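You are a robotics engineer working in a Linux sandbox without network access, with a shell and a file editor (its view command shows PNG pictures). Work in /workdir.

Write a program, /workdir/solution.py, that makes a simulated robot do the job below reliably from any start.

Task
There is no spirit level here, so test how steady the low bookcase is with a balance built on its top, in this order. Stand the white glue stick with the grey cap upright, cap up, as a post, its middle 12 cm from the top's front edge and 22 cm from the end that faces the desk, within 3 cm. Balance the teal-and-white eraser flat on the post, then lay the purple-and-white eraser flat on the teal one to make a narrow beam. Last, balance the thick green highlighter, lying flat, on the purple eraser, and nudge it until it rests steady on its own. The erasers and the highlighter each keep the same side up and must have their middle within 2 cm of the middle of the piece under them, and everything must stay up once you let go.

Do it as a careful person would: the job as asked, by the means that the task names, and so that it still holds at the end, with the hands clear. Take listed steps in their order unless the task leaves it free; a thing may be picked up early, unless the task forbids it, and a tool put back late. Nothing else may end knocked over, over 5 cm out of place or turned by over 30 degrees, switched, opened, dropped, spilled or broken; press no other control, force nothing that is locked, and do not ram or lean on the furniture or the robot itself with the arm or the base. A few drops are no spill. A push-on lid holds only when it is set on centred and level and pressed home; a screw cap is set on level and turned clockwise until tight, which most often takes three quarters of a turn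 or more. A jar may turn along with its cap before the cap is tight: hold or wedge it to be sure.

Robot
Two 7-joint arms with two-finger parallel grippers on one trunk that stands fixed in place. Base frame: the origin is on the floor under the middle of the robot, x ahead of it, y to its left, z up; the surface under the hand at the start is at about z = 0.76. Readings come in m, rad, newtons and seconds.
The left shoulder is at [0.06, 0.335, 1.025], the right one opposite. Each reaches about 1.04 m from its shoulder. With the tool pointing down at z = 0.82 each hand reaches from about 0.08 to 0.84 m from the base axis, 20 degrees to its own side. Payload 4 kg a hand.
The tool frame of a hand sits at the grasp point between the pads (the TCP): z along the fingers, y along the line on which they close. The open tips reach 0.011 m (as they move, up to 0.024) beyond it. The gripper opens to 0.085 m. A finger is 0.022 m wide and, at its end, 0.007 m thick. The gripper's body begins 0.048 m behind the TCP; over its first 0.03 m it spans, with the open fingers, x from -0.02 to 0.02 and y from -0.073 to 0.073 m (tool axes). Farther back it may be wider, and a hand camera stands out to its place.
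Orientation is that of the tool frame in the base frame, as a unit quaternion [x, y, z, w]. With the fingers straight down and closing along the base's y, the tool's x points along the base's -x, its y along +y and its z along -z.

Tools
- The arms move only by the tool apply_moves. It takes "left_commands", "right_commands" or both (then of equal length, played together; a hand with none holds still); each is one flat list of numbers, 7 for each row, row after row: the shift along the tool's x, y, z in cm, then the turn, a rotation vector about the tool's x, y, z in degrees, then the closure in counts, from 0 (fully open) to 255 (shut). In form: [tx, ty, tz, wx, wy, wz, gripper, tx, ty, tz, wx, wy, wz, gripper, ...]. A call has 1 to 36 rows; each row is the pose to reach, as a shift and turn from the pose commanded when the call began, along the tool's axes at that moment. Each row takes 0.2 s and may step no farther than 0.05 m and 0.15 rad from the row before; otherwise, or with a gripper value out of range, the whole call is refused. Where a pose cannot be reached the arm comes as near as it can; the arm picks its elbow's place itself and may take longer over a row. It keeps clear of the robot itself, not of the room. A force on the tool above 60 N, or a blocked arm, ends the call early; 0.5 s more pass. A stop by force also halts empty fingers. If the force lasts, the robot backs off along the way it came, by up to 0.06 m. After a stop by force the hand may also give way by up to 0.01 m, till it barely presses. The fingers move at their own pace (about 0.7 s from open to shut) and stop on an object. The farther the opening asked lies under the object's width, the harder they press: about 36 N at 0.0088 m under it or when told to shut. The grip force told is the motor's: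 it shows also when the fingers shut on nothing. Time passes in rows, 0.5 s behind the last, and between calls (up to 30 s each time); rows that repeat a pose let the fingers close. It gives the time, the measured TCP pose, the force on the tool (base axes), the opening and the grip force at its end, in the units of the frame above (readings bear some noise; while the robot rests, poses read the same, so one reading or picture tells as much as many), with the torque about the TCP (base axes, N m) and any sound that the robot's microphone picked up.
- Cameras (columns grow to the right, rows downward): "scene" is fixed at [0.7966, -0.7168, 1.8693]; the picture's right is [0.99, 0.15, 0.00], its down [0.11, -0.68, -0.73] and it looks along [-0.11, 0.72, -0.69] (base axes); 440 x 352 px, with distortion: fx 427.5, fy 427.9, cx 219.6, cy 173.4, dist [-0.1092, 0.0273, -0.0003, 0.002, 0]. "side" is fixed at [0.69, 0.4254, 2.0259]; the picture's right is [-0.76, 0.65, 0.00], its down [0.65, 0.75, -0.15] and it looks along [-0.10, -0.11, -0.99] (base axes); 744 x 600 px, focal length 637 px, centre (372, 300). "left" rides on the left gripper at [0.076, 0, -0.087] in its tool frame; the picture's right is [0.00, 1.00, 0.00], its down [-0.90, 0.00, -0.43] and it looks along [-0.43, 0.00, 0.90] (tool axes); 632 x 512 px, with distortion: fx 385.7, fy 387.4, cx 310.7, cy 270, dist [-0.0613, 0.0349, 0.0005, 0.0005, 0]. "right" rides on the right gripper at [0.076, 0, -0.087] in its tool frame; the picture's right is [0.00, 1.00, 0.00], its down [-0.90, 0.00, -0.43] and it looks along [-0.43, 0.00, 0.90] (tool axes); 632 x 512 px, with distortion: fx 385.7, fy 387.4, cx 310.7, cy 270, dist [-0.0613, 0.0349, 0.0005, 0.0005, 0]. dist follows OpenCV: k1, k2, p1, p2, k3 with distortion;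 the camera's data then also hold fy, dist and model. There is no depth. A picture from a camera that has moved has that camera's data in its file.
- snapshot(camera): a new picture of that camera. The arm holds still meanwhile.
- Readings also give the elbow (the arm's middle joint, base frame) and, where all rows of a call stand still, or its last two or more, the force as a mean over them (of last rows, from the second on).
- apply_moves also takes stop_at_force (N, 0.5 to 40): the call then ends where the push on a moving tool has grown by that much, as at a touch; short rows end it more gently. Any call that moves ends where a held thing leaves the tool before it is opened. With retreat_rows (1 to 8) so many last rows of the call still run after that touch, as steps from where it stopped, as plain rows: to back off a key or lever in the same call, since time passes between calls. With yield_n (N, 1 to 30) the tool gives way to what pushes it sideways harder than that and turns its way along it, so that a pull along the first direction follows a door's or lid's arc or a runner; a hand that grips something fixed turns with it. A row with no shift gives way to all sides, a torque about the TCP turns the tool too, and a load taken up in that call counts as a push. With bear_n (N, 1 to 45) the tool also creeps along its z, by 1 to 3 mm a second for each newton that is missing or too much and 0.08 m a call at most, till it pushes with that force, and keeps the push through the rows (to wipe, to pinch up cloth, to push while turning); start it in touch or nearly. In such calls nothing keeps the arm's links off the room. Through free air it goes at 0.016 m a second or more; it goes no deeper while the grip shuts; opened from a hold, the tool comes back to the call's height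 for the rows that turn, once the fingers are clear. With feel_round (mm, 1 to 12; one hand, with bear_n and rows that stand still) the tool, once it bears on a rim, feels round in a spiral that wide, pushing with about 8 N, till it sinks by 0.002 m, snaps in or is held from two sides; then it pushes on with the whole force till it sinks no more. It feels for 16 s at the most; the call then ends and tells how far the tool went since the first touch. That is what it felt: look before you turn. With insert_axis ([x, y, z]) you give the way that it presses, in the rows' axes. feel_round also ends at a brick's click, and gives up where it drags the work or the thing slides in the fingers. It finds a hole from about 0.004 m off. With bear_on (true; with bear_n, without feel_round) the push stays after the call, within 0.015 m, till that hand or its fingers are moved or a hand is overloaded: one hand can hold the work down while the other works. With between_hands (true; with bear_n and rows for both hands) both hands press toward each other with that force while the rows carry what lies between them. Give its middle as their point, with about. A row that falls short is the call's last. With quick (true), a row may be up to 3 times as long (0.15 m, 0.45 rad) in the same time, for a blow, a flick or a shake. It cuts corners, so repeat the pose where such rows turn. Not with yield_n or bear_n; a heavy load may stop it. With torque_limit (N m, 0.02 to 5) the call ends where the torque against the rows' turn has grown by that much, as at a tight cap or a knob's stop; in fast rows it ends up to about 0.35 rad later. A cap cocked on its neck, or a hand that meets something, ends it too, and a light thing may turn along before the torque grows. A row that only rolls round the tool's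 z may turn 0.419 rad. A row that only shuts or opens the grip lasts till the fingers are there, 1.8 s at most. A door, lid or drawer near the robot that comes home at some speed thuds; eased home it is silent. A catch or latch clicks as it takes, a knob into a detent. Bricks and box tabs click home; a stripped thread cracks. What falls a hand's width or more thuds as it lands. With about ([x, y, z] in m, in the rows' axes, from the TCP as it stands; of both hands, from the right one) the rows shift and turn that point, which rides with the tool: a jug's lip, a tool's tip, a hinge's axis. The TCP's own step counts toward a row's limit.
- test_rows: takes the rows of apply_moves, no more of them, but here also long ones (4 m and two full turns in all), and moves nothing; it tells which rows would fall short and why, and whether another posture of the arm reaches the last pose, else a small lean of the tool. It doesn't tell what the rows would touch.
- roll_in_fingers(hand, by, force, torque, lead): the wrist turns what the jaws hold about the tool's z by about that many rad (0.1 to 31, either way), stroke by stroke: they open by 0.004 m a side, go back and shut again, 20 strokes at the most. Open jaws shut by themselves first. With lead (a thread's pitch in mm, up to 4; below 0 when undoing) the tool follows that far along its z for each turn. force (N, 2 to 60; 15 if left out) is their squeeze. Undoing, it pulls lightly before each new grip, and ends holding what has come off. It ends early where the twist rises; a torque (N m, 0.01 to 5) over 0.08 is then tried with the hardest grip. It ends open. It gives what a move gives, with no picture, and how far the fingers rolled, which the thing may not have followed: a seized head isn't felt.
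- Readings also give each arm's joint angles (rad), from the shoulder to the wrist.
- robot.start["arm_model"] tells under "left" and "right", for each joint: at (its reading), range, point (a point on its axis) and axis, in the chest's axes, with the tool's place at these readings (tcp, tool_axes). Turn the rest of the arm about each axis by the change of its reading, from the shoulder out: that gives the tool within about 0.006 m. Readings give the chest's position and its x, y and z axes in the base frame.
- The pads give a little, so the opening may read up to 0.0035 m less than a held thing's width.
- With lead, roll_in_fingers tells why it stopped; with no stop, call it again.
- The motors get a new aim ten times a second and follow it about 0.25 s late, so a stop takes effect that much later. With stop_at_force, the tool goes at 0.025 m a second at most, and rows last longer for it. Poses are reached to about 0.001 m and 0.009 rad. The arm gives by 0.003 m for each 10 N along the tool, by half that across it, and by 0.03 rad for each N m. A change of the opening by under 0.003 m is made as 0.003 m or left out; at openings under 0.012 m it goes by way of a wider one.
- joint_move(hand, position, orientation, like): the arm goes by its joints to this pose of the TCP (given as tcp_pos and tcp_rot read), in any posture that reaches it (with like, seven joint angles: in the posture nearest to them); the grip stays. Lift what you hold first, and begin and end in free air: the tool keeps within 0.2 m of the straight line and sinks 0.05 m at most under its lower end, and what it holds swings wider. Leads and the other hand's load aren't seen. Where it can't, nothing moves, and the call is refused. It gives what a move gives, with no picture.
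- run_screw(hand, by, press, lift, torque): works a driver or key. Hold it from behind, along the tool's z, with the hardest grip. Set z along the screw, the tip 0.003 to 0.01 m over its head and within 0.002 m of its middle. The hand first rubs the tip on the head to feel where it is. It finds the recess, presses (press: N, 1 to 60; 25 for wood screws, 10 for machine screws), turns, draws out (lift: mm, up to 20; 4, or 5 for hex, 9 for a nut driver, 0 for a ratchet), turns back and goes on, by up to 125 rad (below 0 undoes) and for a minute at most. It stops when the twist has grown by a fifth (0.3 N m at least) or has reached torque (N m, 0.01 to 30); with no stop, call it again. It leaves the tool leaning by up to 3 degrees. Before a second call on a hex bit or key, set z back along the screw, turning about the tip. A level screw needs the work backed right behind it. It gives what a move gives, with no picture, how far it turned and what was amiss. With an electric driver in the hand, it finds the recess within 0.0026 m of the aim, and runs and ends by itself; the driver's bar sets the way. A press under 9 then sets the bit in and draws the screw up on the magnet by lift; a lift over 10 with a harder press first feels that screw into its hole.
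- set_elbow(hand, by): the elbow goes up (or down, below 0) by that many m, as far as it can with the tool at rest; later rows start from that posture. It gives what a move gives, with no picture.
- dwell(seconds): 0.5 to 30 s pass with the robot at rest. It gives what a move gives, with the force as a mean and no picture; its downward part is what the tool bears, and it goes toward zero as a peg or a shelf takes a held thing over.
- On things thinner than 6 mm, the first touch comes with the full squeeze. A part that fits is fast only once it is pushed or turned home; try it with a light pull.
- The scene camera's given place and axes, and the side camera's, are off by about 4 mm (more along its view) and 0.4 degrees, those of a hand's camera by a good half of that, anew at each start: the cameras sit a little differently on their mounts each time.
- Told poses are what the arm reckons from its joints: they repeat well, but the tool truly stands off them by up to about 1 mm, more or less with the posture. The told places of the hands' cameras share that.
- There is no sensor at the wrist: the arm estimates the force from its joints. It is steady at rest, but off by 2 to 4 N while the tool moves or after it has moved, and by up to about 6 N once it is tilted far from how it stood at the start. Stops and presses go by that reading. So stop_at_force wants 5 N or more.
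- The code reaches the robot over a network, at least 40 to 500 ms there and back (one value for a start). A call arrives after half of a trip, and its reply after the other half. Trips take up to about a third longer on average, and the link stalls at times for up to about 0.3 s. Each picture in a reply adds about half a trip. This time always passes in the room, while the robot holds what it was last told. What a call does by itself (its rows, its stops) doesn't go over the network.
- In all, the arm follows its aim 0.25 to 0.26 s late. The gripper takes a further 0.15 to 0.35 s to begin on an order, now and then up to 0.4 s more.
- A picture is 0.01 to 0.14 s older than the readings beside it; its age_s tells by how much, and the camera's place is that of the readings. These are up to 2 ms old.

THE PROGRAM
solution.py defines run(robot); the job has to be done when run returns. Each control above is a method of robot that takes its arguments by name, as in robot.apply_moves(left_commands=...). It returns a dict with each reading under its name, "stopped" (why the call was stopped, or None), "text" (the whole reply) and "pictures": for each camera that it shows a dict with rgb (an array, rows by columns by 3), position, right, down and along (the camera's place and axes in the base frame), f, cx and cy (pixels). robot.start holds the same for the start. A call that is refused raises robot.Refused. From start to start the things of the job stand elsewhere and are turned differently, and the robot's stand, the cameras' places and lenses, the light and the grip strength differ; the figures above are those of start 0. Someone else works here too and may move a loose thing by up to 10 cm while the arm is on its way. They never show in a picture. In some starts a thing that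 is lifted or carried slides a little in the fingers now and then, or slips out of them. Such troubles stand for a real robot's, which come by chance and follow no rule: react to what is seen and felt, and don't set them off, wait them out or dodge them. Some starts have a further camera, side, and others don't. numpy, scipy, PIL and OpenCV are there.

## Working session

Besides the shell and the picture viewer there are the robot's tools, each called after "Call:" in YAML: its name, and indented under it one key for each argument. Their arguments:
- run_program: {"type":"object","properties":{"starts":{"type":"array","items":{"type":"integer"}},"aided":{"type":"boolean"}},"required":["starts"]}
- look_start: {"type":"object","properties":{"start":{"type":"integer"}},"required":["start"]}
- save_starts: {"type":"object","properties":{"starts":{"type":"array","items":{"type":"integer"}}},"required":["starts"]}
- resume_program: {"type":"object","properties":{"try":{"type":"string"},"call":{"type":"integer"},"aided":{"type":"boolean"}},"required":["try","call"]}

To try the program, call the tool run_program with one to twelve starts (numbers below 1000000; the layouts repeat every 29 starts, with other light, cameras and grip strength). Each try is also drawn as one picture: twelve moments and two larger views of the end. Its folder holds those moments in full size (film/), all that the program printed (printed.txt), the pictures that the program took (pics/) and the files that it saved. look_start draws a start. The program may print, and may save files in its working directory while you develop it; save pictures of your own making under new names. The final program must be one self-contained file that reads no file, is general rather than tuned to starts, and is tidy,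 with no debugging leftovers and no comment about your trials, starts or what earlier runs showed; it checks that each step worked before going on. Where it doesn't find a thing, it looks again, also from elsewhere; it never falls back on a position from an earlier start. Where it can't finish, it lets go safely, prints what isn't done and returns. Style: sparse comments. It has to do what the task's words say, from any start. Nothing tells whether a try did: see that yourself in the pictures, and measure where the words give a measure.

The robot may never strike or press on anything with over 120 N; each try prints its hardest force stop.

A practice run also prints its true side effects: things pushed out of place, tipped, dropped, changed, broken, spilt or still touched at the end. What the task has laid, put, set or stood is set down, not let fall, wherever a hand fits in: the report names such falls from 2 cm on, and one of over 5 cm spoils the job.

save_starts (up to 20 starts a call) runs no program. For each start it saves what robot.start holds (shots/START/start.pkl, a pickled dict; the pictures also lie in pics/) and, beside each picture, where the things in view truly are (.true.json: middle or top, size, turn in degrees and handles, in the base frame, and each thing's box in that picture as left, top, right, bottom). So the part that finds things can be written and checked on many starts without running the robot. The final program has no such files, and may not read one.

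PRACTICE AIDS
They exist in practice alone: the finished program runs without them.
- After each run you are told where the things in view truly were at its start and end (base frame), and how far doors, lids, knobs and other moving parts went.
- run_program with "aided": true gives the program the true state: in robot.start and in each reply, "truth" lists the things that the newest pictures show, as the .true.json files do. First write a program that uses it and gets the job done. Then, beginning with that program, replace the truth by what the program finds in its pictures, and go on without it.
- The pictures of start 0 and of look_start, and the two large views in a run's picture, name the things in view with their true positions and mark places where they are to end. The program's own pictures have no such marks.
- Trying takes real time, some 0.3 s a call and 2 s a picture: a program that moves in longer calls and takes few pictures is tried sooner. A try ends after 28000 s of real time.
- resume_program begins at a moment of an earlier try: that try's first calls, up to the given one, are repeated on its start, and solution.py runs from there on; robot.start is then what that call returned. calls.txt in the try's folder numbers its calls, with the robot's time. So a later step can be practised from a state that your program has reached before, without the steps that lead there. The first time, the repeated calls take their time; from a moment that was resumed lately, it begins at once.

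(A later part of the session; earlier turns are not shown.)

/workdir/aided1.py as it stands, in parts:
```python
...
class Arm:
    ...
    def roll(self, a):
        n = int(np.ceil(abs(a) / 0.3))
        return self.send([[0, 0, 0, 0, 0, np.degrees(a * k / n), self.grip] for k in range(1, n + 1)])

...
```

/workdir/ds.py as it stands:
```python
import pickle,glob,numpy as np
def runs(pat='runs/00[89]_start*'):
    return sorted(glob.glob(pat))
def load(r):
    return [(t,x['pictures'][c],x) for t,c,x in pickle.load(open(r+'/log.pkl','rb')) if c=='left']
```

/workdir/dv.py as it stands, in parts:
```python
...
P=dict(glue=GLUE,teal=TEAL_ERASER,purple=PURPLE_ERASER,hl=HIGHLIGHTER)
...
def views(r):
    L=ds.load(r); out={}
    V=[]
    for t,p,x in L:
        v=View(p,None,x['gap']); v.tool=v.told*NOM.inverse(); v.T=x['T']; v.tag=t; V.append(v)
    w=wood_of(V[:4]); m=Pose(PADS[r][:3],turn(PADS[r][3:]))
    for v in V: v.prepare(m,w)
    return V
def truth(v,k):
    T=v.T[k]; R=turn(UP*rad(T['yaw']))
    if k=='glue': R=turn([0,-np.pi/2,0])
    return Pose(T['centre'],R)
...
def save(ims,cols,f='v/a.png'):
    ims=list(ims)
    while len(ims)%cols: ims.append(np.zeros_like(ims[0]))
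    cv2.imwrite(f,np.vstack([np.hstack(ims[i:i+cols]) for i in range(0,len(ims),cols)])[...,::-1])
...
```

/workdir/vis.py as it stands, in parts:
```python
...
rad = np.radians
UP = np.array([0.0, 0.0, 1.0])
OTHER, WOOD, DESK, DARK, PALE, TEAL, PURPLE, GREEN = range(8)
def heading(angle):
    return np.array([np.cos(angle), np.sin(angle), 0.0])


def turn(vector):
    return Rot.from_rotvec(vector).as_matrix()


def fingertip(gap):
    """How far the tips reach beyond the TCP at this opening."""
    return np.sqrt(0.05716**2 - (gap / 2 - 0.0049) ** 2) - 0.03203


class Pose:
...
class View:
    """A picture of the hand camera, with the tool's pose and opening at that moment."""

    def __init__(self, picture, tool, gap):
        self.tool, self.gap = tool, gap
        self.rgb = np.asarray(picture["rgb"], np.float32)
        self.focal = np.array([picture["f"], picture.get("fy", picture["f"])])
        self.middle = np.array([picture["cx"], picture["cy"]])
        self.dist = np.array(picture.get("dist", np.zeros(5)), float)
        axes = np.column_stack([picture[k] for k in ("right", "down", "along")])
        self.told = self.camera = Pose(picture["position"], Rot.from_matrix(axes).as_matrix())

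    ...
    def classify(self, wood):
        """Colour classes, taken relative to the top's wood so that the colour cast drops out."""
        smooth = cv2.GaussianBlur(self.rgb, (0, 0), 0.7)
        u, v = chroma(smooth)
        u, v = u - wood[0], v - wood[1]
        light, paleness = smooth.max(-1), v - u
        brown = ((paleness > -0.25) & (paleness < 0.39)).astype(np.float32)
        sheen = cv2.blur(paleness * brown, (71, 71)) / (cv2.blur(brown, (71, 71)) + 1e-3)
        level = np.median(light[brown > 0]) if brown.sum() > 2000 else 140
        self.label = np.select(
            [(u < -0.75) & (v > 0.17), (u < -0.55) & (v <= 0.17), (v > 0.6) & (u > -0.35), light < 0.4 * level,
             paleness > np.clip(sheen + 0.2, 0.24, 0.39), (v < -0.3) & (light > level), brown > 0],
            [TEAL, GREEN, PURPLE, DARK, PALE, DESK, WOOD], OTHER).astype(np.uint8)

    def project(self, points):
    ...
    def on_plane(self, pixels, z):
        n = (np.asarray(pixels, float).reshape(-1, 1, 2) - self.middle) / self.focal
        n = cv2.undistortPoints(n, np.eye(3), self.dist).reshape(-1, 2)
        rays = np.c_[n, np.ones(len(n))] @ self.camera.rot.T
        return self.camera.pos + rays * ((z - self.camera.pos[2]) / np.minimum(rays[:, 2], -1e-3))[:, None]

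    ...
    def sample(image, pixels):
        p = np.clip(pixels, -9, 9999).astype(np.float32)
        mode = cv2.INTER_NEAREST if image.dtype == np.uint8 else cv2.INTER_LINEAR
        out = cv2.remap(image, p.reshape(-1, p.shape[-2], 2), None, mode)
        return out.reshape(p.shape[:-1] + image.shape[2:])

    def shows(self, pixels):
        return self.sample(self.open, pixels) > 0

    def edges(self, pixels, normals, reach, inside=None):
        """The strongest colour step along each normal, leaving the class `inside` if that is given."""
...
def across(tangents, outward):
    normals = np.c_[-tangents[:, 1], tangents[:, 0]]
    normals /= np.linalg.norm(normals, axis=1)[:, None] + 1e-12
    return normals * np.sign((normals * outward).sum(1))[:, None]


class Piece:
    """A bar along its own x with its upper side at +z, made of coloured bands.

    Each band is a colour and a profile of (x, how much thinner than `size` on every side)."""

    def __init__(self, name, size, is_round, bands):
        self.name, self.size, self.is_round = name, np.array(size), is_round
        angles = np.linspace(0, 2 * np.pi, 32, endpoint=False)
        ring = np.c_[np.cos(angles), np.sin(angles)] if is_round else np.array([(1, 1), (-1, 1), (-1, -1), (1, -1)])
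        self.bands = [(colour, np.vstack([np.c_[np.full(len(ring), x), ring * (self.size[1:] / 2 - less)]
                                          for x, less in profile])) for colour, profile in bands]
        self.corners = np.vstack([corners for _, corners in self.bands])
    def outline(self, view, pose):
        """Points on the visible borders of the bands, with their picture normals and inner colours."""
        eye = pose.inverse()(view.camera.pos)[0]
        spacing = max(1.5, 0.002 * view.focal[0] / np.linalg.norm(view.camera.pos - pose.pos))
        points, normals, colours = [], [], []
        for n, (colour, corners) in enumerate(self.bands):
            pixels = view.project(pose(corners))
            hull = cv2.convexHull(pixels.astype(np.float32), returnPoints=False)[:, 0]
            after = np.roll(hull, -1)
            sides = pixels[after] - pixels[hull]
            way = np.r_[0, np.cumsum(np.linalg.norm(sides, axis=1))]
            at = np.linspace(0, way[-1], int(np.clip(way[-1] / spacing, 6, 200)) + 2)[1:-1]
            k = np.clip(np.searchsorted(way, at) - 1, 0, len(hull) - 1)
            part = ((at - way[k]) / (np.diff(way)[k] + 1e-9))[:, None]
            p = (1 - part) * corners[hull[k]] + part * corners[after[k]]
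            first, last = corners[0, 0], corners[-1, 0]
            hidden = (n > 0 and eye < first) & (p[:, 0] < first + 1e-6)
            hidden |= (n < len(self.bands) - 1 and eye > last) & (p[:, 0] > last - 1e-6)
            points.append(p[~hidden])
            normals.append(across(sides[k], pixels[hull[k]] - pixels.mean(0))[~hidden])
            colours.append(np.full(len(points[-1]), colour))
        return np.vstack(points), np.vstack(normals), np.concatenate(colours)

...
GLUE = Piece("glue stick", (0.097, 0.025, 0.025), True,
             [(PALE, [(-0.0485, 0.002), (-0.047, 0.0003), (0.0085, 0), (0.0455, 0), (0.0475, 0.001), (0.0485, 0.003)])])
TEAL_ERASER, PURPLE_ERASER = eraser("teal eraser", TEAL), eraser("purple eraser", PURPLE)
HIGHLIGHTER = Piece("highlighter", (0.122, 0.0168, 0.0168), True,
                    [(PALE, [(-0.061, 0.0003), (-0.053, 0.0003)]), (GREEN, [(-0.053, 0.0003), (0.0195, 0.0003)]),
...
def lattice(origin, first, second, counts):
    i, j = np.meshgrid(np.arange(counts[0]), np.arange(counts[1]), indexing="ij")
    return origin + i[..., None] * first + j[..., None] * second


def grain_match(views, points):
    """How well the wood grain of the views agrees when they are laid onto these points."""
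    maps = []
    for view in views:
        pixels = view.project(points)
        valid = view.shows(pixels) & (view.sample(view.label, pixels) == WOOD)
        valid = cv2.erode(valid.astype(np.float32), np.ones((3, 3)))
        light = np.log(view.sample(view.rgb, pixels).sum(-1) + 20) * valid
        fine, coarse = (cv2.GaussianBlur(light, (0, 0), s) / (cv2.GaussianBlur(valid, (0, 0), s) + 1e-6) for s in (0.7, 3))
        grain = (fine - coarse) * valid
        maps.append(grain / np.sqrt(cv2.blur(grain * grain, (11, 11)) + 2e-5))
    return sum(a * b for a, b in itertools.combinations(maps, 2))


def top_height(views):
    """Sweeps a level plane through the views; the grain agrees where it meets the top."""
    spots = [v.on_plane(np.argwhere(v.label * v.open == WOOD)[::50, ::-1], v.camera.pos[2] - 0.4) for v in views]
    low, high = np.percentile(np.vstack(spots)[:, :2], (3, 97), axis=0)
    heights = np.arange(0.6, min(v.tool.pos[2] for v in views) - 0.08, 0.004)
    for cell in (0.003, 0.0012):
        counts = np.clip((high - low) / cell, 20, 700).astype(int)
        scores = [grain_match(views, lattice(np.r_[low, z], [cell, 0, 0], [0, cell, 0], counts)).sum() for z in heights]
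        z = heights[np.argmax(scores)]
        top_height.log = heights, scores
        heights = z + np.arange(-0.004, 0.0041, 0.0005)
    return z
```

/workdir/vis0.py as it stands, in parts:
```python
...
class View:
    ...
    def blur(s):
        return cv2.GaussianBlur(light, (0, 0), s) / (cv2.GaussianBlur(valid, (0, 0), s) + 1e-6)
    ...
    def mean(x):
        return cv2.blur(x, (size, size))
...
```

View /workdir/v/a.png

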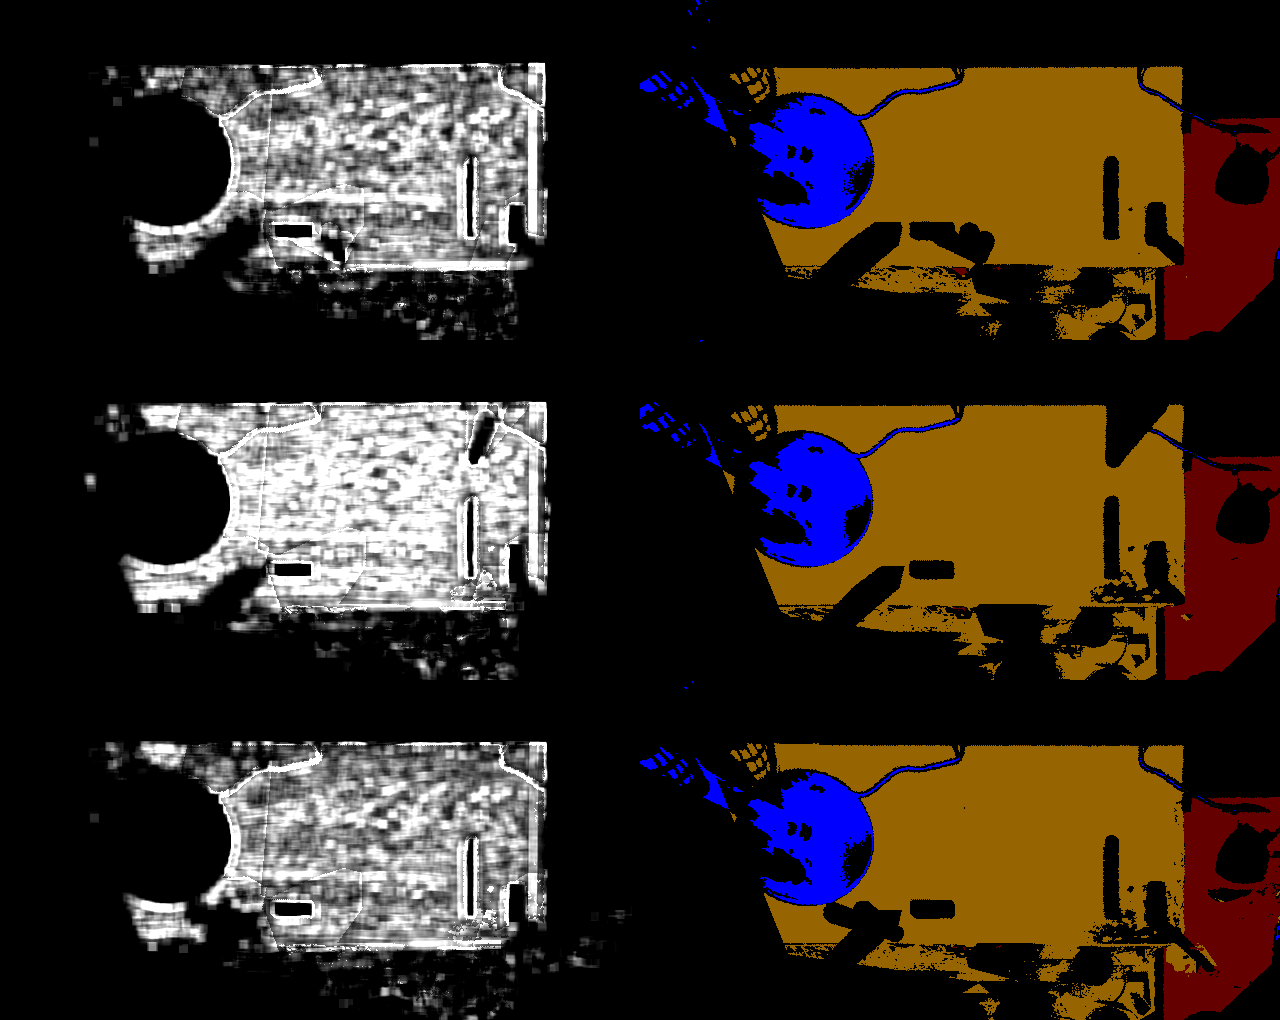

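```bash
cd /workdir && cat >> vis.py <<'EOF'


class Top:
    """The bookcase's top, in a frame at its front corner by the desk: x to the back, y along the front."""

    CELL = 0.002

    def __init__(self, views):
        self.z = top_height(views)
        points = lattice(np.array([0.25, -0.8, self.z]), [self.CELL, 0, 0], [0, self.CELL, 0], (500, 900))
        pixels = [view.project(points) for view in views]
        seen = np.array([view.shows(p) for view, p in zip(views, pixels)])
        labels = np.array([view.sample(view.label, p) for view, p in zip(views, pixels)]) * seen
        wood = (labels == WOOD).sum(0)
        agreeing = cv2.blur(grain_match(views, points) / np.maximum(wood * (wood - 1) / 2, 1), (9, 9)) > 0.2
        parts, count = ndimage.label(ndimage.binary_opening(agreeing, iterations=3))
        spots = points[parts == np.bincount(parts.ravel())[1:].argmax() + 1] if count else np.zeros((0, 3))
        desk = points[(labels == DESK).any(0)]
        if len(spots) * self.CELL**2 < 0.04 or len(desk) * self.CELL**2 < 0.005:
            raise LookupError("the bookcase's top or the desk is not in view")
        self.find_outline(views, spots, desk)
        dark = ((labels == DARK) | ~seen).all(0) & (seen.sum(0) > 1)
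        self.find_fixtures(points, dark & self.holds(points, 0.0))

    def find_outline(self, views, spots, desk):
        def steps(direction):
            counts, bounds = np.histogram(spots @ direction, np.arange(-1.5, 1.5, 0.003))
            slope = ndimage.gaussian_filter1d(counts.astype(float), 1.5, order=1)
            return slope.max() - slope.min(), bounds[slope.argmax()] + 0.0015, bounds[slope.argmin()] + 0.0015

        angle = max(rad(np.arange(-40, 40, 0.7) + 0.35), key=lambda a: steps(heading(a))[0])
        sideways = heading(angle + np.pi / 2)
        side = np.sign(np.median(spots @ sideways) - np.median(desk @ sideways))
        _, front, back = steps(heading(angle))
        end = steps(side * sideways)[1]
        self.depth, self.length = back - front, (spots @ (side * sideways)).max() - end

        def axes(angle):
            return np.array([heading(angle), side * heading(angle + np.pi / 2)])

        borders = []
        for k, extent in enumerate((self.length, self.depth)):
            inward, onward = axes(angle)[k], axes(angle)[1 - k]
            line = [front, end] @ axes(angle) + self.z * UP + np.arange(0.01, extent, 0.005)[:, None] * onward
            for view in views:
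                pixels = view.project(line)
                normals = across(view.project(line + 0.001 * onward) - pixels, view.project(line + 0.001 * inward) - pixels)
                offsets, found = view.edges(pixels, normals, 8)
                found &= view.shows(pixels - 8 * normals) & view.shows(pixels + 8 * normals)
                if found.any():
                    borders.append((k, view.on_plane((pixels + offsets[:, None] * normals)[found], self.z)))
        if len({k for k, _ in borders}) < 2:
            raise LookupError("the edges of the bookcase's top are not in view")
        fit = optimize.least_squares(lambda x: np.concatenate([p @ axes(x[2])[k] - x[k] for k, p in borders]),
                                     [front, end, angle], loss="cauchy", f_scale=0.0015, x_scale=0.01)
        self.axes = axes(fit.x[2])
        self.corner = fit.x[:2] @ self.axes

    def find_fixtures(self, points, dark):
        """The fan's foot as a circle, and the cords as points."""
        solid = ndimage.binary_opening(ndimage.binary_closing(dark, iterations=4), iterations=6)
        parts, count = ndimage.label(solid)
        self.feet = [cv2.minEnclosingCircle(points[parts == n + 1][:, :2].astype(np.float32)) for n in range(count)]
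        self.cords = points[dark & ~solid][::3]

    def at(self, from_front, from_end, height=0.0):
        return self.corner + [from_front, from_end] @ self.axes + (self.z + height) * UP

    def measure(self, points):
        return (points - self.corner) @ self.axes.T

    def holds(self, points, margin):
        """Whether points lie over the top, at least `margin` from its front, back and desk end."""
        x, y = np.moveaxis(self.measure(points), -1, 0)
        return (x > margin) & (x < self.depth - margin) & (y > margin) & (y < self.length + 0.15)


def resting_poses(piece, z):
    """The ways that a piece can rest on a level surface at height z."""
    ways = [(np.eye(3), piece.size[2] / 2)]
    if not piece.is_round:
        ways.append((turn([np.pi / 2, 0, 0]), piece.size[1] / 2))
    poses = [Pose((z + h) * UP, turn(yaw * UP) @ rot) for rot, h in ways for yaw in rad(np.arange(0, 360, 10))]
    if piece is GLUE:
        return poses[:18] + [Pose((z + piece.size[0] / 2) * UP, turn([0, -np.pi / 2, 0]))]
    return poses


def search(piece, view, top):
    """The best place for the piece on the top in this view, and how well the picture bears it out."""
    colour, corners = max(piece.bands, key=lambda band: np.ptp(band[1][:, 0]))
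    key = [-0.035 if piece is GLUE else corners[:, 0].mean(), 0, 0]
    pixels = np.argwhere(cv2.erode(np.uint8((view.label == colour) & (view.open > 0)), np.ones((5, 5))))[:, ::-1]
    if not len(pixels):
        return None, 0
    spots = view.on_plane(pixels, top.z + 0.01)
    keep = np.unique(np.round(spots[:, :2] / 0.0025) @ [1e4, 1], return_index=True)[1]
    keep = keep[top.holds(spots[keep], -0.01)]
    pixels, spots = pixels[keep], spots[keep]
    tiles = np.round(spots[:, :2] / 0.04) @ [1e4, 1]
    guesses = []
    for tile in np.unique(tiles):
        here = pixels[tiles == tile]
        margin = 0.0025 * view.focal[0] / np.linalg.norm(spots[tiles == tile][0] - view.camera.pos)
        scored = []
        for pose in resting_poses(piece, top.z):
            places = view.on_plane(here, pose(key)[2]) - pose.rot @ key
            model = Pose(places.mean(0), pose.rot)
            points, normals, colours = (part[::3] for part in piece.outline(view, model))
            border = view.project(model(points)) - view.project(model(key)) + here[:, None]
            inner, outer = (view.sample(view.label, border + s * normals) == colours for s in (-margin, margin))
            seen = view.shows(border)
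            score = ((inner * (0.3 + ~outer)) * seen).sum(1) / np.maximum(seen.sum(1), 0.8 * len(points))
            scored.append((score.max(), Pose(places[score.argmax()], pose.rot)))
        guesses += sorted(scored, key=lambda g: -g[0])[:2]
    fits = [piece.fit([view], pose, (0.006, 0.006, 0.0015), (0.005, 0.005, 0.15))
            for score, pose in sorted(guesses, key=lambda g: -g[0])[:4] if score > 0.4]
    return max(fits, key=lambda fit: fit[1], default=(None, 0))
EOF
cat > t10.py <<'EOF'
from dv import *
import time
for r in ds.runs():
    V=views(r)[:4]; t0=time.time()
    top=Top(V); t1=time.time()
    print(r[5:],top.corner*1000,top.axes[0]*1000,round(top.depth,3),round(top.length,3),[(np.round(c,3),round(q,3)) for c,q in top.feet],len(top.cords),top.at(.12,.22)*1000,round(t1-t0,1))
    for k in P:
        o=[]
        for v in V:
            p,s=search(P[k],v,top); g=truth(v,k)
            o.append('%5.2f %5.1f %4.0f'%(s,np.linalg.norm(p.pos-g.pos)*1000,np.degrees(np.arccos(np.clip(p.rot[:,0]@g.rot[:,0],-1,1)))) if p else '    -           ')
        print('   %7s'%k,' | '.join(o),round(time.time()-t1,1)); t1=time.time()
EOF
python t10.py
```

```text
008_start0 [658.81 -21.5    0.  ] [999.99   4.74   0.  ] 0.336 0.665 [(array([0.84, 0.59]), 0.108)] 139 [777.77 199.06 900.5 ] 2.5
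      glue  0.88   2.3    0 |  0.97   2.1    0 |  0.84   1.4    0 |  0.87   1.8    0 1.7
      teal  0.73   1.0    0 |  0.58   1.2    1 |  0.63   0.7    0 |     -            0.3
    purple  0.82   2.1    1 |     -            |  0.80   1.4    0 |  0.63   1.9    2 0.4
        hl  0.80   1.4    0 |  0.80   1.7    0 |  0.77   1.7    0 |  0.86   1.5    0 1.1
008_start2 [667.43 -19.58   0.  ] [1000.      2.43    0.  ] 0.333 0.556 [(array([0.85, 0.58]), 0.107)] 133 [786.89 200.71 902.  ] 2.7
      glue  0.49 350.1   90 |  1.00   4.0    0 |  0.54 393.7   90 |  0.46 323.5   90 1.6
      teal  0.74   2.3    1 |  0.62   3.5    2 |  0.60   2.0    1 |     -            0.4
    purple  0.87   1.7    0 |  0.63   3.9    0 |  0.72   2.3    0 |  0.62   2.0    1 0.5
        hl  0.79   2.4    0 |  0.83   2.8    0 |  0.72   3.4    0 |  0.85   2.4    0 1.2
008_start3 [663.6  -24.35   0.  ] [999.97   7.69   0.  ] 0.336 0.678 [(array([0.84, 0.58]), 0.106)] 120 [781.91 196.57 899.5 ] 2.4
      glue  0.86   2.7    0 |  0.89   3.1    0 |  0.99   2.0    0 |  0.47 266.2   90 1.8
      teal  0.69   2.0    0 |  0.60   2.3    1 |  0.62   1.7    0 |     -            0.4
    purple  0.42   6.6   11 |  0.45   5.5    0 |  0.81   3.2    0 |  0.70   2.4    1 0.7
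        hl  0.79   3.1    0 |  0.78   2.6    0 |  0.76   2.1    0 |  0.87   1.9    0 1.2
009_start1 [668.87 -17.95   0.  ] [999.99  -4.22   0.  ] 0.33 0.65 [(array([0.84, 0.58]), 0.106)] 135 [789.8  201.54 902.  ] 2.5
      glue  1.00   3.1    0 |  0.86   3.6    0 |  0.95   3.1    0 |  0.45 310.8   90 1.7
      teal  0.73   2.7    1 |  0.36  16.0   29 |  0.61   2.8    1 |     -            0.4
    purple     -            |     -            |  0.69  10.2    0 |  0.74   1.8    2 0.4
        hl  0.77   2.4    0 |  0.74   2.3    0 |  0.78   5.2    0 |  0.85   2.3    0 1.2
009_start10 [663.78 -22.06   0.  ] [1000.      2.42    0.  ] 0.336 0.67 [(array([0.85, 0.58]), 0.107)] 107 [783.24 198.23 901.  ] 2.6
      glue  1.00   2.9    0 |  1.00   2.5    0 |  0.98   2.3    0 |  0.98   2.6    0 1.8
      teal  0.64   7.5    1 |  0.60   1.7    1 |  0.59   1.5    0 |     -            0.4
    purple  0.80   2.7    0 |     -            |  0.79   1.1    0 |  0.69   1.5    0 0.4
        hl  0.82   2.6    0 |  0.80   1.9    0 |  0.77   2.9    0 |  0.87   2.0    0 1.2
009_start11 [669.87 -18.32   0.  ] [999.99  -3.25   0.  ] 0.333 0.671 [(array([0.84, 0.58]), 0.107)] 151 [790.59 201.29 900.  ] 2.4
      glue  0.98   1.5    0 |  0.99   1.0    0 |  0.89   1.4    0 |  0.94   1.0    0 1.8
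      teal  0.70   1.1    1 |  0.59   0.9    1 |  0.58   0.9    1 |     -            0.4
    purple  0.84   1.3    1 |     -            |  0.77   1.4    0 |  0.72   1.1    0 0.4
        hl  0.78   1.8    0 |  0.81   1.0    0 |  0.45   9.7  179 |  0.85   1.2    0 1.2
009_start13 [664.98 -20.7    0.  ] [999.99   4.7    0.  ] 0.336 0.676 [(array([0.84, 0.58]), 0.107)] 146 [783.95 199.86 900.  ] 2.1
      glue  0.77   1.1    0 |  0.77   0.9    0 |  0.78   1.1    0 |  0.97   0.8    0 1.7
      teal  0.67   5.8    1 |  0.58   0.4    1 |  0.60   0.6    0 |     -            0.3
    purple  0.82   1.2    1 |     -            |  0.70   0.8    1 |  0.62   0.7    2 0.4
        hl  0.80   0.5    0 |  0.82   0.6    0 |  0.76   3.1    0 |  0.86   0.6    0 1.0
009_start18 [673.94 -20.64   0.  ] [1000.     -0.49    0.  ] 0.33 0.678 [(array([0.84, 0.58]), 0.106)] 175 [794.05 199.3  901.5 ] 2.0
      glue  0.51   2.7    0 |  0.55  48.7   90 |  0.57  50.1   90 |  0.58   2.6    0 1.6
      teal  0.64   8.1    1 |  0.62   2.7    1 |  0.59   2.3    2 |     -            0.3
    purple  0.88   1.7    1 |     -            |  0.71   7.6    0 |  0.69   1.6    1 0.4
        hl  0.80   2.1    0 |  0.82   2.2    0 |  0.76   2.1    0 |  0.85   2.1    0 1.0
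009_start19 [663.52 -21.09   0.  ] [999.99   4.53   0.  ] 0.336 0.666 [(array([0.84, 0.58]), 0.106)] 174 [782.52 199.45 899.5 ] 2.3
      glue  0.88   0.8    0 |  0.99   0.8    0 |  0.83   0.7    0 |  0.90   0.6    0 1.7
      teal  0.68   0.7    2 |  0.62   1.3    3 |  0.58   0.8    2 |     -            0.4
    purple  0.85   1.0    0 |  0.58   6.2    1 |  0.79   0.9    0 |  0.72   1.1    1 0.5
        hl  0.78   1.1    0 |  0.82   0.9    0 |  0.63   3.8    0 |  0.87   0.6    0 1.1
009_start25 [671.75 -18.46   0.  ] [1000.      1.15    0.  ] 0.33 0.663 [(array([0.84, 0.58]), 0.105)] 152 [791.49 201.68 901.5 ] 2.3
      glue  1.00   3.8    0 |  0.97   3.6    0 |  0.99   3.2    0 |  0.45 187.4   90 1.8
      teal  0.69   7.7    2 |  0.58   2.4    1 |  0.61   2.2    1 |     -            0.3
    purple     -            |     -            |  0.82   1.5    0 |  0.62   1.5    2 0.4
        hl  0.81   2.4    0 |  0.78   2.5    0 |  0.76   4.4    0 |  0.86   1.8    0 1.1
009_start5 [670.59 -18.37   0.  ] [1000.     -1.98    0.  ] 0.333 0.667 [(array([0.84, 0.58]), 0.106)] 141 [791.02 201.4  900.  ] 2.3
      glue  0.98   1.9    0 |  1.00   1.2    0 |  0.99   2.3    0 |  1.00   1.6    0 1.8
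      teal  0.66   1.6    1 |  0.72   1.1    0 |  0.64   1.4    0 |     -            0.4
    purple  0.80   1.4    1 |     -            |  0.77   1.3    0 |  0.66   0.6    1 0.4
        hl  0.77   1.8    0 |  0.81   1.0    0 |  0.74   4.3    0 |  0.86   1.0    0 1.1
009_start6 [665.65 -20.92   0.  ] [999.97   7.33   0.  ] 0.336 0.66 [(array([0.84, 0.58]), 0.106)] 206 [784.04 199.95 898.5 ] 2.2
      glue  0.49 243.1   90 |  0.62 625.1   90 |  0.50 252.0   90 |  0.45 218.3   90 1.6
      teal  0.66   1.7    1 |  0.61   1.8    1 |  0.66   2.5    1 |     -            0.3
    purple  0.85   2.2    0 |     -            |  0.84   2.1    0 |  0.76   1.6    0 0.4
        hl  0.83   1.1    0 |  0.85   1.1    0 |  0.78   1.9    0 |  0.86   0.6    0 1.1
009_start7 [669.84 -20.54   0.  ] [999.99  -3.38   0.  ] 0.336 0.678 [(array([0.84, 0.58]), 0.107)] 145 [790.59 199.05 899.5 ] 2.1
      glue  1.00   1.3    0 |  1.00   1.5    0 |  0.99   1.0    0 |  0.45 287.5   90 1.7
      teal  0.60   1.1    0 |  0.57   1.5    1 |  0.68   1.0    0 |     -            0.3
    purple  0.83   1.6    0 |     -            |  0.75   1.6    0 |  0.56   2.0    3 0.3
        hl  0.75   1.4    0 |  0.75   1.5    0 |  0.77   3.4    0 |  0.87   0.8    0 1.1
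009_start8 [671.42 -20.33   0.  ] [1000.     -0.47    0.  ] 0.333 0.674 [(array([0.84, 0.58]), 0.106)] 154 [791.52 199.61 900.5 ] 2.2
      glue  0.61   4.2    0 |  0.65  47.6   90 |  0.66   3.2    0 |  0.84   3.6    0 1.8
      teal  0.70   2.5    1 |  0.59   2.3    2 |  0.61   1.8    1 |     -            0.4
    purple  0.84   1.8    0 |  0.59   3.3    0 |  0.70   1.3    1 |  0.64   1.3    1 0.4
        hl  0.79   2.1    0 |  0.78   1.8    0 |  0.74   4.8    0 |  0.85   1.6    0 1.1
009_start9 [671.22 -18.53   0.  ] [1000.    -1.7    0. ] 0.333 0.666 [(array([0.84, 0.58]), 0.106)] 147 [791.59 201.27 899.5 ] 2.3
      glue  0.58  49.6   90 |  0.66  49.8   90 |  0.54   3.0    0 |  0.69   1.7    0 1.6
      teal  0.76   1.6    1 |  0.59   1.1    1 |  0.66   1.6    1 |     -            0.4
    purple  0.84   1.0    0 |     -            |  0.78   1.5    0 |  0.79   1.0    1 0.4
        hl  0.82   1.1    0 |  0.84   1.1    0 |  0.77   2.4    0 |  0.86   0.9    0 1.1
```

```bash
cd /workdir && cat > t11.py <<'EOF'
from dv import *
ims=[]
box=lambda lo,hi: np.array([[x,y,z] for x in (lo[0],hi[0]) for y in (lo[1],hi[1]) for z in (lo[2],hi[2])])
for n,cam,side in ((0,'scene','right'),(0,'scene','left'),(0,'left','right'),(0,'right','left'),(1,'scene','right'),(2,'scene','right')):
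    s=pickle.load(open(f'shots/{n}/start.pkl','rb')); v=View(s['pictures'][cam],None,0)
    T=Pose(s[side+'_tcp_pos'],Rot.from_quat(s[side+'_tcp_rot']).as_matrix())
    c=v.project(T([[0.03,0,-0.1]]))[0]; z=5 if cam=='scene' else 1; S=600
    if cam!='scene': c=np.array([316,256])
    M=np.array([[z,0,S/2-z*c[0]],[0,z,S/2-z*c[1]]]); im=cv2.warpAffine(v.rgb.astype(np.uint8),M,(S,S),flags=cv2.INTER_CUBIC)
    for lo,hi in (((0.04,-0.03,-0.125),(0.1,0.03,-0.075)),((-0.045,-0.045,-0.31),(0.045,0.045,-0.078))):
        B=box(lo,hi); p=(v.project(T(B))@M[:,:2].T+M[:,2]).astype(int)
        for i in range(8):
            for j in (1,2,4):
                if not i&j: cv2.line(im,tuple(map(int,p[i])),tuple(map(int,p[i|j])),(255,0,0),1)
    if cam=='scene': ims.append(im)
save(ims,4)
for j in s['arm_model']['left'] if isinstance(s['arm_model']['left'],list) else s['arm_model']['left'].items(): print(j)
EOF
python t11.py
```

```text
('at', [1.75772, -0.42569, 1.35246, 1.50587, 0.42289, 1.7174, 2.78171])
('range', [[-3.05433, 3.05433], [-2.19911, 2.19911], [-3.05433, 3.05433], [0.03491, 2.53073], [-3.05433, 3.05433], [-2.04204, 2.04204], [-3.05433, 3.05433]])
('point', [[0.06, 0.33, -0.1284], [0.0653, 0.329, 0.0], [0.0877, 0.4132, 0.1916], [0.1014, 0.4932, 0.3858], [0.292, 0.4154, 0.4193], [0.3899, 0.3783, 0.435], [0.3904, 0.3785, 0.2675]])
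('axis', [[0.0, 0.0, -1.0], [0.9826, -0.1859, 0.0], [0.0768, 0.4058, 0.9108], [0.3781, 0.8334, -0.4032], [0.9256, -0.3482, 0.1484], [0.3516, 0.9361, 0.0029], [0.0032, 0.0019, -1.0]])
('slides', [False, False, False, False, False, False, False])
('tcp', [0.3909, 0.3787, 0.1255])
('tool_axes', [[-1.0, -0.0005, -0.0032], [-0.0005, 1.0, 0.0019], [0.0032, 0.0019, -1.0]])
```

View /workdir/v/a.png

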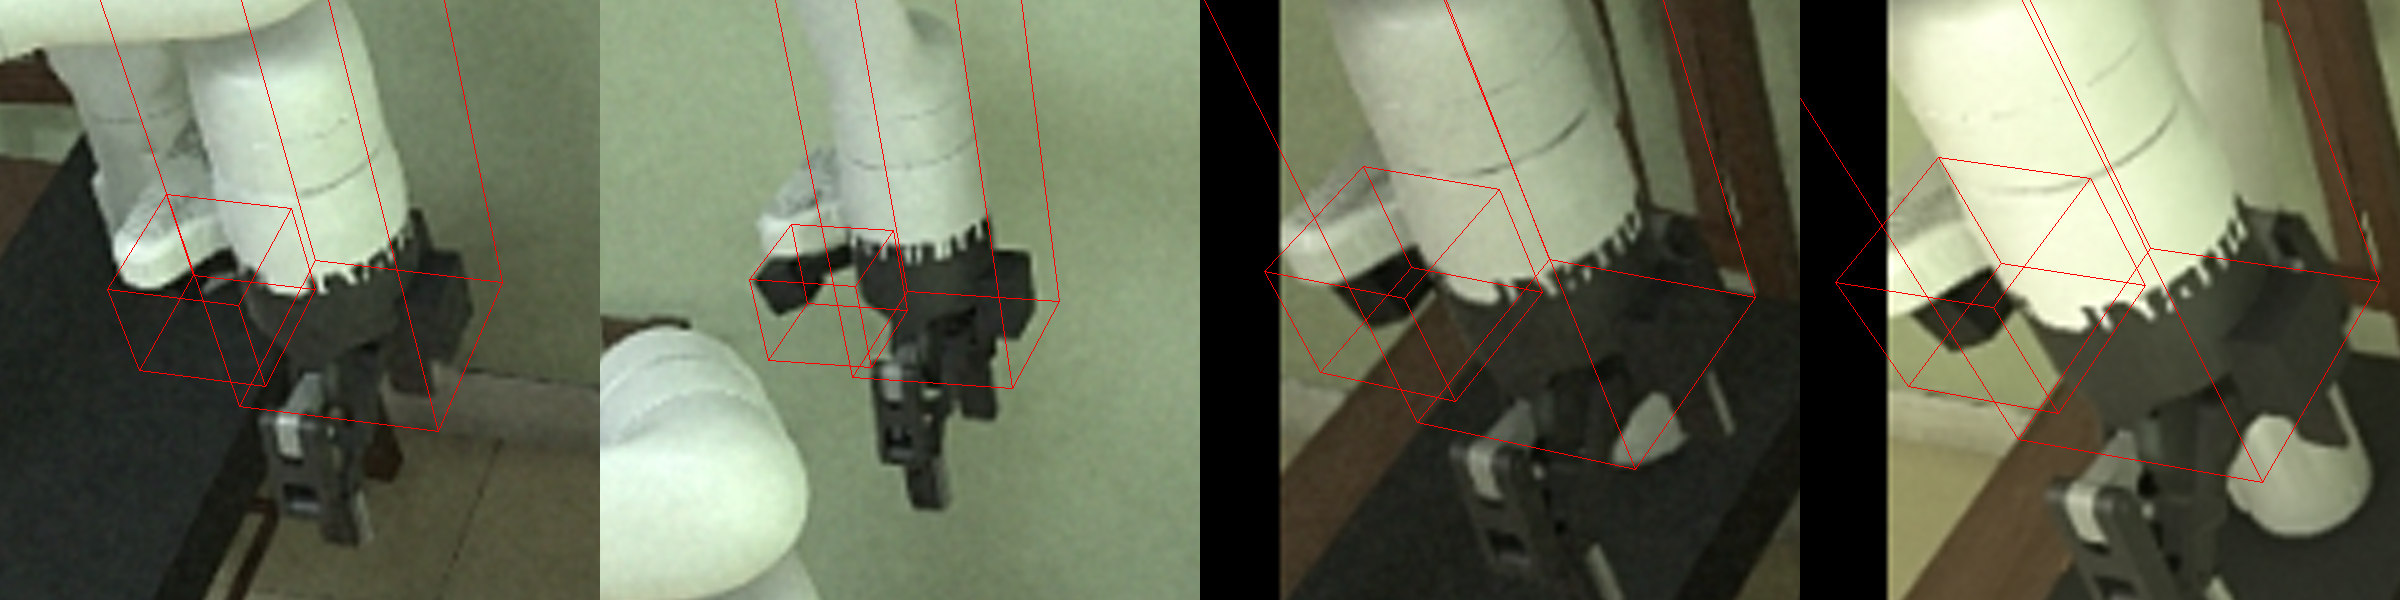

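```bash
cd /workdir && cat > core.py <<'EOF'
"""Builds the balance on the low bookcase with the left arm, guided by its hand camera."""
import copy
import itertools

import cv2
import numpy as np
from scipy import ndimage, optimize
from scipy.spatial.transform import Rotation as Rot

rad = np.radians
norm = np.linalg.norm
UP = np.array([0.0, 0.0, 1.0])
FROM_FRONT, FROM_END = 0.12, 0.22
SHOULDER, WRIST, REACH = np.array([0.06, 0.335, 1.025]), 0.31, 0.72
FULL_GAP = 0.0853
TRAVEL_HEIGHT = 0.19
OTHER, WOOD, DESK, DARK, PALE, TEAL, PURPLE, GREEN = range(8)


class Trouble(Exception):
    """A step did not work out; it may be tried again."""


# Geometry

def heading(angle):
    return np.array([np.cos(angle), np.sin(angle), 0.0])


def bearing(vector):
    return np.arctan2(vector[1], vector[0])


def wrapped(angle):
    return (angle + np.pi) % (2 * np.pi) - np.pi


def turn(vector):
    return Rot.from_rotvec(vector).as_matrix()


def lattice(origin, first, second, counts):
    i, j = np.meshgrid(np.arange(counts[0]), np.arange(counts[1]), indexing="ij")
    return origin + i[..., None] * first + j[..., None] * second


class Pose:
    def __init__(self, pos, rot):
        self.pos, self.rot = np.array(pos, float), np.array(rot, float)

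    def __call__(self, points):
        return self.pos + np.asarray(points) @ self.rot.T

    def __mul__(self, other):
        return Pose(self(other.pos), self.rot @ other.rot)

    def inverse(self):
        return Pose(-self.pos @ self.rot, self.rot.T)

    def shifted(self, by):
        return Pose(self.pos + by, self.rot)

    def at_height(self, z):
        return Pose([*self.pos[:2], z], self.rot)

    def turn_to(self, other):
        return Rot.from_matrix(other.rot @ self.rot.T).as_rotvec()

    def way_to(self, other, step, swing):
        """Evenly spaced poses on the straight way to the other pose."""
        shift, spin = other.pos - self.pos, self.turn_to(other)
        count = int(np.ceil(max(norm(shift) / step, norm(spin) / swing, 1)))
        return [Pose(self.pos + shift * k / count, turn(spin * k / count) @ self.rot) for k in range(1, count + 1)]


def tool_axes(azimuth, tilt):
    """Fingers leaning from straight down towards the azimuth, jaws level, camera on top."""
    z = np.sin(tilt) * heading(azimuth) - np.cos(tilt) * UP
    x = np.cos(tilt) * heading(azimuth) + np.sin(tilt) * UP
    return np.column_stack([x, np.cross(z, x), z])


def azimuth_of(tool):
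    return bearing(np.cross(tool.rot[:, 1], -UP))


def fingertip(gap):
    """How far the tips reach beyond the TCP at this opening."""
    return np.sqrt(0.05716**2 - (gap / 2 - 0.0049) ** 2) - 0.03203


def hand_boxes(gap):
    """Pads, fingers, links, wrist, connector and camera: least and most x, |y| and z in the tool frame."""
    g, tip = gap / 2, fingertip(gap)
    return np.array([[(-0.011, g, tip - 0.038), (0.011, g + 0.008, tip)],
                     [(-0.012, g, tip - 0.04), (0.012, g + 0.02, tip - 0.012)],
                     [(-0.02, 0, -0.08), (0.02, max(g + 0.034, 0.06), tip - 0.038)],
                     [(-0.045, 0, -0.33), (0.045, 0.045, -0.07)],
                     [(-0.062, 0, -0.15), (0, 0.025, -0.09)],
                     [(0.04, 0, -0.15), (0.108, 0.03, -0.075)]])


def box_distance(points, low, high):
    return norm(np.maximum(np.maximum(low - points, points - high), 0), axis=-1)


# Pictures

def chroma(rgb):
    log = np.log(rgb + 6)
    return log[..., 0] - log[..., 1], log[..., 2] - log[..., 1]


def across(tangents, outward):
    normals = np.c_[-tangents[:, 1], tangents[:, 0]]
    normals /= norm(normals, axis=1)[:, None] + 1e-12
    return normals * np.sign((normals * outward).sum(1))[:, None]


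class View:
    """A picture of the hand camera, with the tool's pose and opening at that moment."""

    def __init__(self, picture, tool, gap):
        self.tool, self.gap = tool, gap
        self.rgb = np.asarray(picture["rgb"], np.float32)
        self.focal = np.array([picture["f"], picture.get("fy", picture["f"])])
        self.middle = np.array([picture["cx"], picture["cy"]])
        self.dist = np.array(picture.get("dist", np.zeros(5)), float)
        axes = np.column_stack([picture[k] for k in ("right", "down", "along")])
        self.told = self.camera = Pose(picture["position"], Rot.from_matrix(axes).as_matrix())

    def mask_fingers(self):
        self.open = np.ones(self.rgb.shape[:2], np.uint8)
        g, tip = self.gap / 2, fingertip(self.gap)
        pad = [(0.0117, g - 0.0005, tip + 0.001), (0.0117, g + 0.009, tip + 0.001), (0.012, g + 0.015, tip - 0.012),
               (0.0117, g - 0.0005, tip - 0.039), (0.013, g + 0.021, tip - 0.039)]
        links = [(0.016, g + 0.001, tip - 0.038), (0.016, g + 0.034, tip - 0.036),
                 (0.021, g + 0.001, tip - 0.044), (0.021, 0.005, -0.07), (0.021, 0.075, -0.06)]
        for part, side in itertools.product((pad, links), (1, -1)):
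            self.mask(self.tool([(s * x, side * y, z) for x, y, z in part for s in (1, -1)]))

    def mask(self, corners):
        pixels = np.round(np.clip(self.project(corners), -3000, 3000)).astype(np.int32)
        cv2.fillConvexPoly(self.open, cv2.convexHull(pixels), 0)

    def without(self, bodies):
        view = copy.copy(self)
        view.open = self.open.copy()
        for corners in bodies:
            view.mask(corners)
        return view

    def classify(self, wood):
        """Colour classes, taken relative to the top's wood so that the colour cast drops out."""
        smooth = cv2.GaussianBlur(self.rgb, (0, 0), 0.7)
        u, v = chroma(smooth)
        u, v = u - wood[0], v - wood[1]
        light, paleness = smooth.max(-1), v - u
        brown = np.float32((paleness > -0.25) & (paleness < 0.39))
        sheen = cv2.blur(paleness * brown, (71, 71)) / (cv2.blur(brown, (71, 71)) + 1e-3)
        level = np.median(light[brown > 0]) if brown.sum() > 2000 else 140
        self.label = np.select(
            [(u < -0.75) & (v > 0.17), (u < -0.55) & (v <= 0.17), (v > 0.6) & (u > -0.35), light < 0.4 * level,
             paleness > np.clip(sheen + 0.2, 0.24, 0.39), (v < -0.3) & (light > level), brown > 0],
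            [TEAL, GREEN, PURPLE, DARK, PALE, DESK, WOOD], OTHER).astype(np.uint8)

    def project(self, points):
        p = (points - self.camera.pos) @ self.camera.rot
        depth = np.maximum(p[..., 2], 1e-3)
        x, y = p[..., 0] / depth, p[..., 1] / depth
        k1, k2, p1, p2 = self.dist[:4]
        r2 = np.minimum(x * x + y * y, 1.5)
        k = 1 + k1 * r2 + k2 * r2 * r2
        u = x * k + 2 * p1 * x * y + p2 * (r2 + 2 * x * x)
        v = y * k + p1 * (r2 + 2 * y * y) + 2 * p2 * x * y
        return np.stack([u, v], -1) * self.focal + self.middle

    def on_plane(self, pixels, z):
        flat = (np.asarray(pixels, float).reshape(-1, 1, 2) - self.middle) / self.focal
        flat = cv2.undistortPoints(flat, np.eye(3), self.dist).reshape(-1, 2)
        rays = np.c_[flat, np.ones(len(flat))] @ self.camera.rot.T
        return self.camera.pos + rays * ((z - self.camera.pos[2]) / np.minimum(rays[:, 2], -1e-3))[:, None]

    @staticmethod
    def sample(image, pixels):
        where = np.clip(pixels, -9, 9999).astype(np.float32)
        mode = cv2.INTER_NEAREST if image.dtype == np.uint8 else cv2.INTER_LINEAR
        values = cv2.remap(image, where.reshape(-1, where.shape[-2], 2), None, mode)
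        return values.reshape(where.shape[:-1] + image.shape[2:])

    def shows(self, pixels):
        return self.sample(self.open, pixels) > 0

    def edges(self, pixels, normals, reach, inside=None):
        """The offset of the best colour step along each normal, with the class `inside` behind it if given."""
        steps = np.arange(-reach - 3, reach + 3.1, 0.5)
        lines = pixels[:, None] + steps[None, :, None] * normals[:, None]
        slope = norm(ndimage.gaussian_filter1d(self.sample(self.rgb, lines), 1.3, axis=1, order=1), axis=2)
        before, here, after = slope[:, 4:-6], slope[:, 5:-5], slope[:, 6:-4]
        merit = here * ((here >= before) & (here >= after) & (here > 2))
        if inside is not None:
            seen, same = self.shows(lines), self.sample(self.label, lines) == inside[:, None]
            pale_on_pale = 0.1 * (inside == PALE)[:, None] * (here > 5)
            merit *= (seen[:, :-10] & seen[:, 9:-1] & same[:, :-10]) * np.where(same[:, 10:], pale_on_pale, 1)
        best = np.arange(len(pixels)), merit.argmax(1)
        bend = np.maximum(2 * here[best] - before[best] - after[best], 1e-6)
        found = merit[best] > 0
        return np.where(found, steps[5:-5][best[1]] + 0.25 * (after[best] - before[best]) / bend, 0), found


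class Camera:
    """What holds for all pictures: the camera's seat on the hand, its true mounting and the wood's colour."""

    def __init__(self, views):
        seats = [view.tool.inverse() * view.told for view in views]
        self.seat = Pose(np.mean([s.pos for s in seats], axis=0), Rot.from_matrix([s.rot for s in seats]).mean().as_matrix())
        u, v = chroma(np.array([cv2.blur(view.rgb, (3, 3))[::4, ::4] for view in views]))
        brown = (u > 0.15) & (u < 0.55) & (v > -0.75) & (v < -0.3)
        if brown.mean() < 0.02:
            raise Trouble("the bookcase is not in view")
        self.wood = np.median(u[brown]), np.median(v[brown])
        self.mount = self.mount_from_pads(views)

    def prepare(self, view):
        view.tool, view.camera = view.told * self.seat.inverse(), view.told * self.mount
        view.mask_fingers()
        view.classify(self.wood)
        return view

    def mount_from_pads(self, views):
        """Corrects the told camera pose by where the light upper faces of the finger pads show."""
        view = copy.copy(views[0])
        view.rgb, view.camera = np.median([v.rgb for v in views], axis=0), self.seat
        inner, outer = view.gap / 2 + 0.0013, view.gap / 2 + 0.00635
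        back, front = fingertip(view.gap) - 0.0378, fingertip(view.gap) - 0.00385
        borders = []
        for s in (1, -1):
            for z in np.linspace(back, front, 14)[1:-1]:
                borders += [(0.011, s * inner, z, 0, -s, 0), (0.011, s * outer, z, 0, s, 0)]
            for y in np.linspace(inner, outer, 9)[2:-2]:
                borders += [(0.011, s * y, back, 0, 0, -1), (0.011, s * y, front, 0, 0, 1)]
        points, outward = np.hsplit(np.array(borders), 2)
        shifts = np.stack(np.meshgrid(*[np.arange(-0.009, 0.0091, 0.0006)] * 3), -1).reshape(-1, 1, 3)
        light = np.log(view.rgb.sum(-1) + 20)
        within, without = (view.sample(light, view.project((points + s * outward)[outward[:, 2] <= 0] - shifts))
                           for s in (-0.0007, 0.0007))
        contrast = np.clip(within - without, -0.4, 0.4).mean(1)
        x = np.r_[shifts[contrast.argmax(), 0] @ self.seat.rot, 0, 0, 0]

        def seen(x, points):
            view.camera = self.seat * Pose(x[:3], turn(x[3:]))
            return view.project(points)

        def misfit(x):
            errors = ((seen(x, points) - pixels) * normals).sum(1) - offsets
            return np.r_[errors[found] / 0.25, x[:3] / 0.0025, x[3:] / 0.004]

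        for reach in (3, 2, 2):
            pixels = seen(x, points)
            normals = across(seen(x, points + 1e-4 * np.cross(outward, [1, 0, 0])) - pixels,
                             seen(x, points + 1e-4 * outward) - pixels)
            offsets, found = view.edges(pixels, normals, reach)
            x = optimize.least_squares(misfit, x, loss="soft_l1", x_scale=0.002).x
        return Pose(x[:3], turn(x[3:]))


# The bookcase

def grain_match(views, points):
    """How well the wood grain of the views agrees when they are laid onto these points."""
    maps = []
    for view in views:
        pixels = view.project(points)
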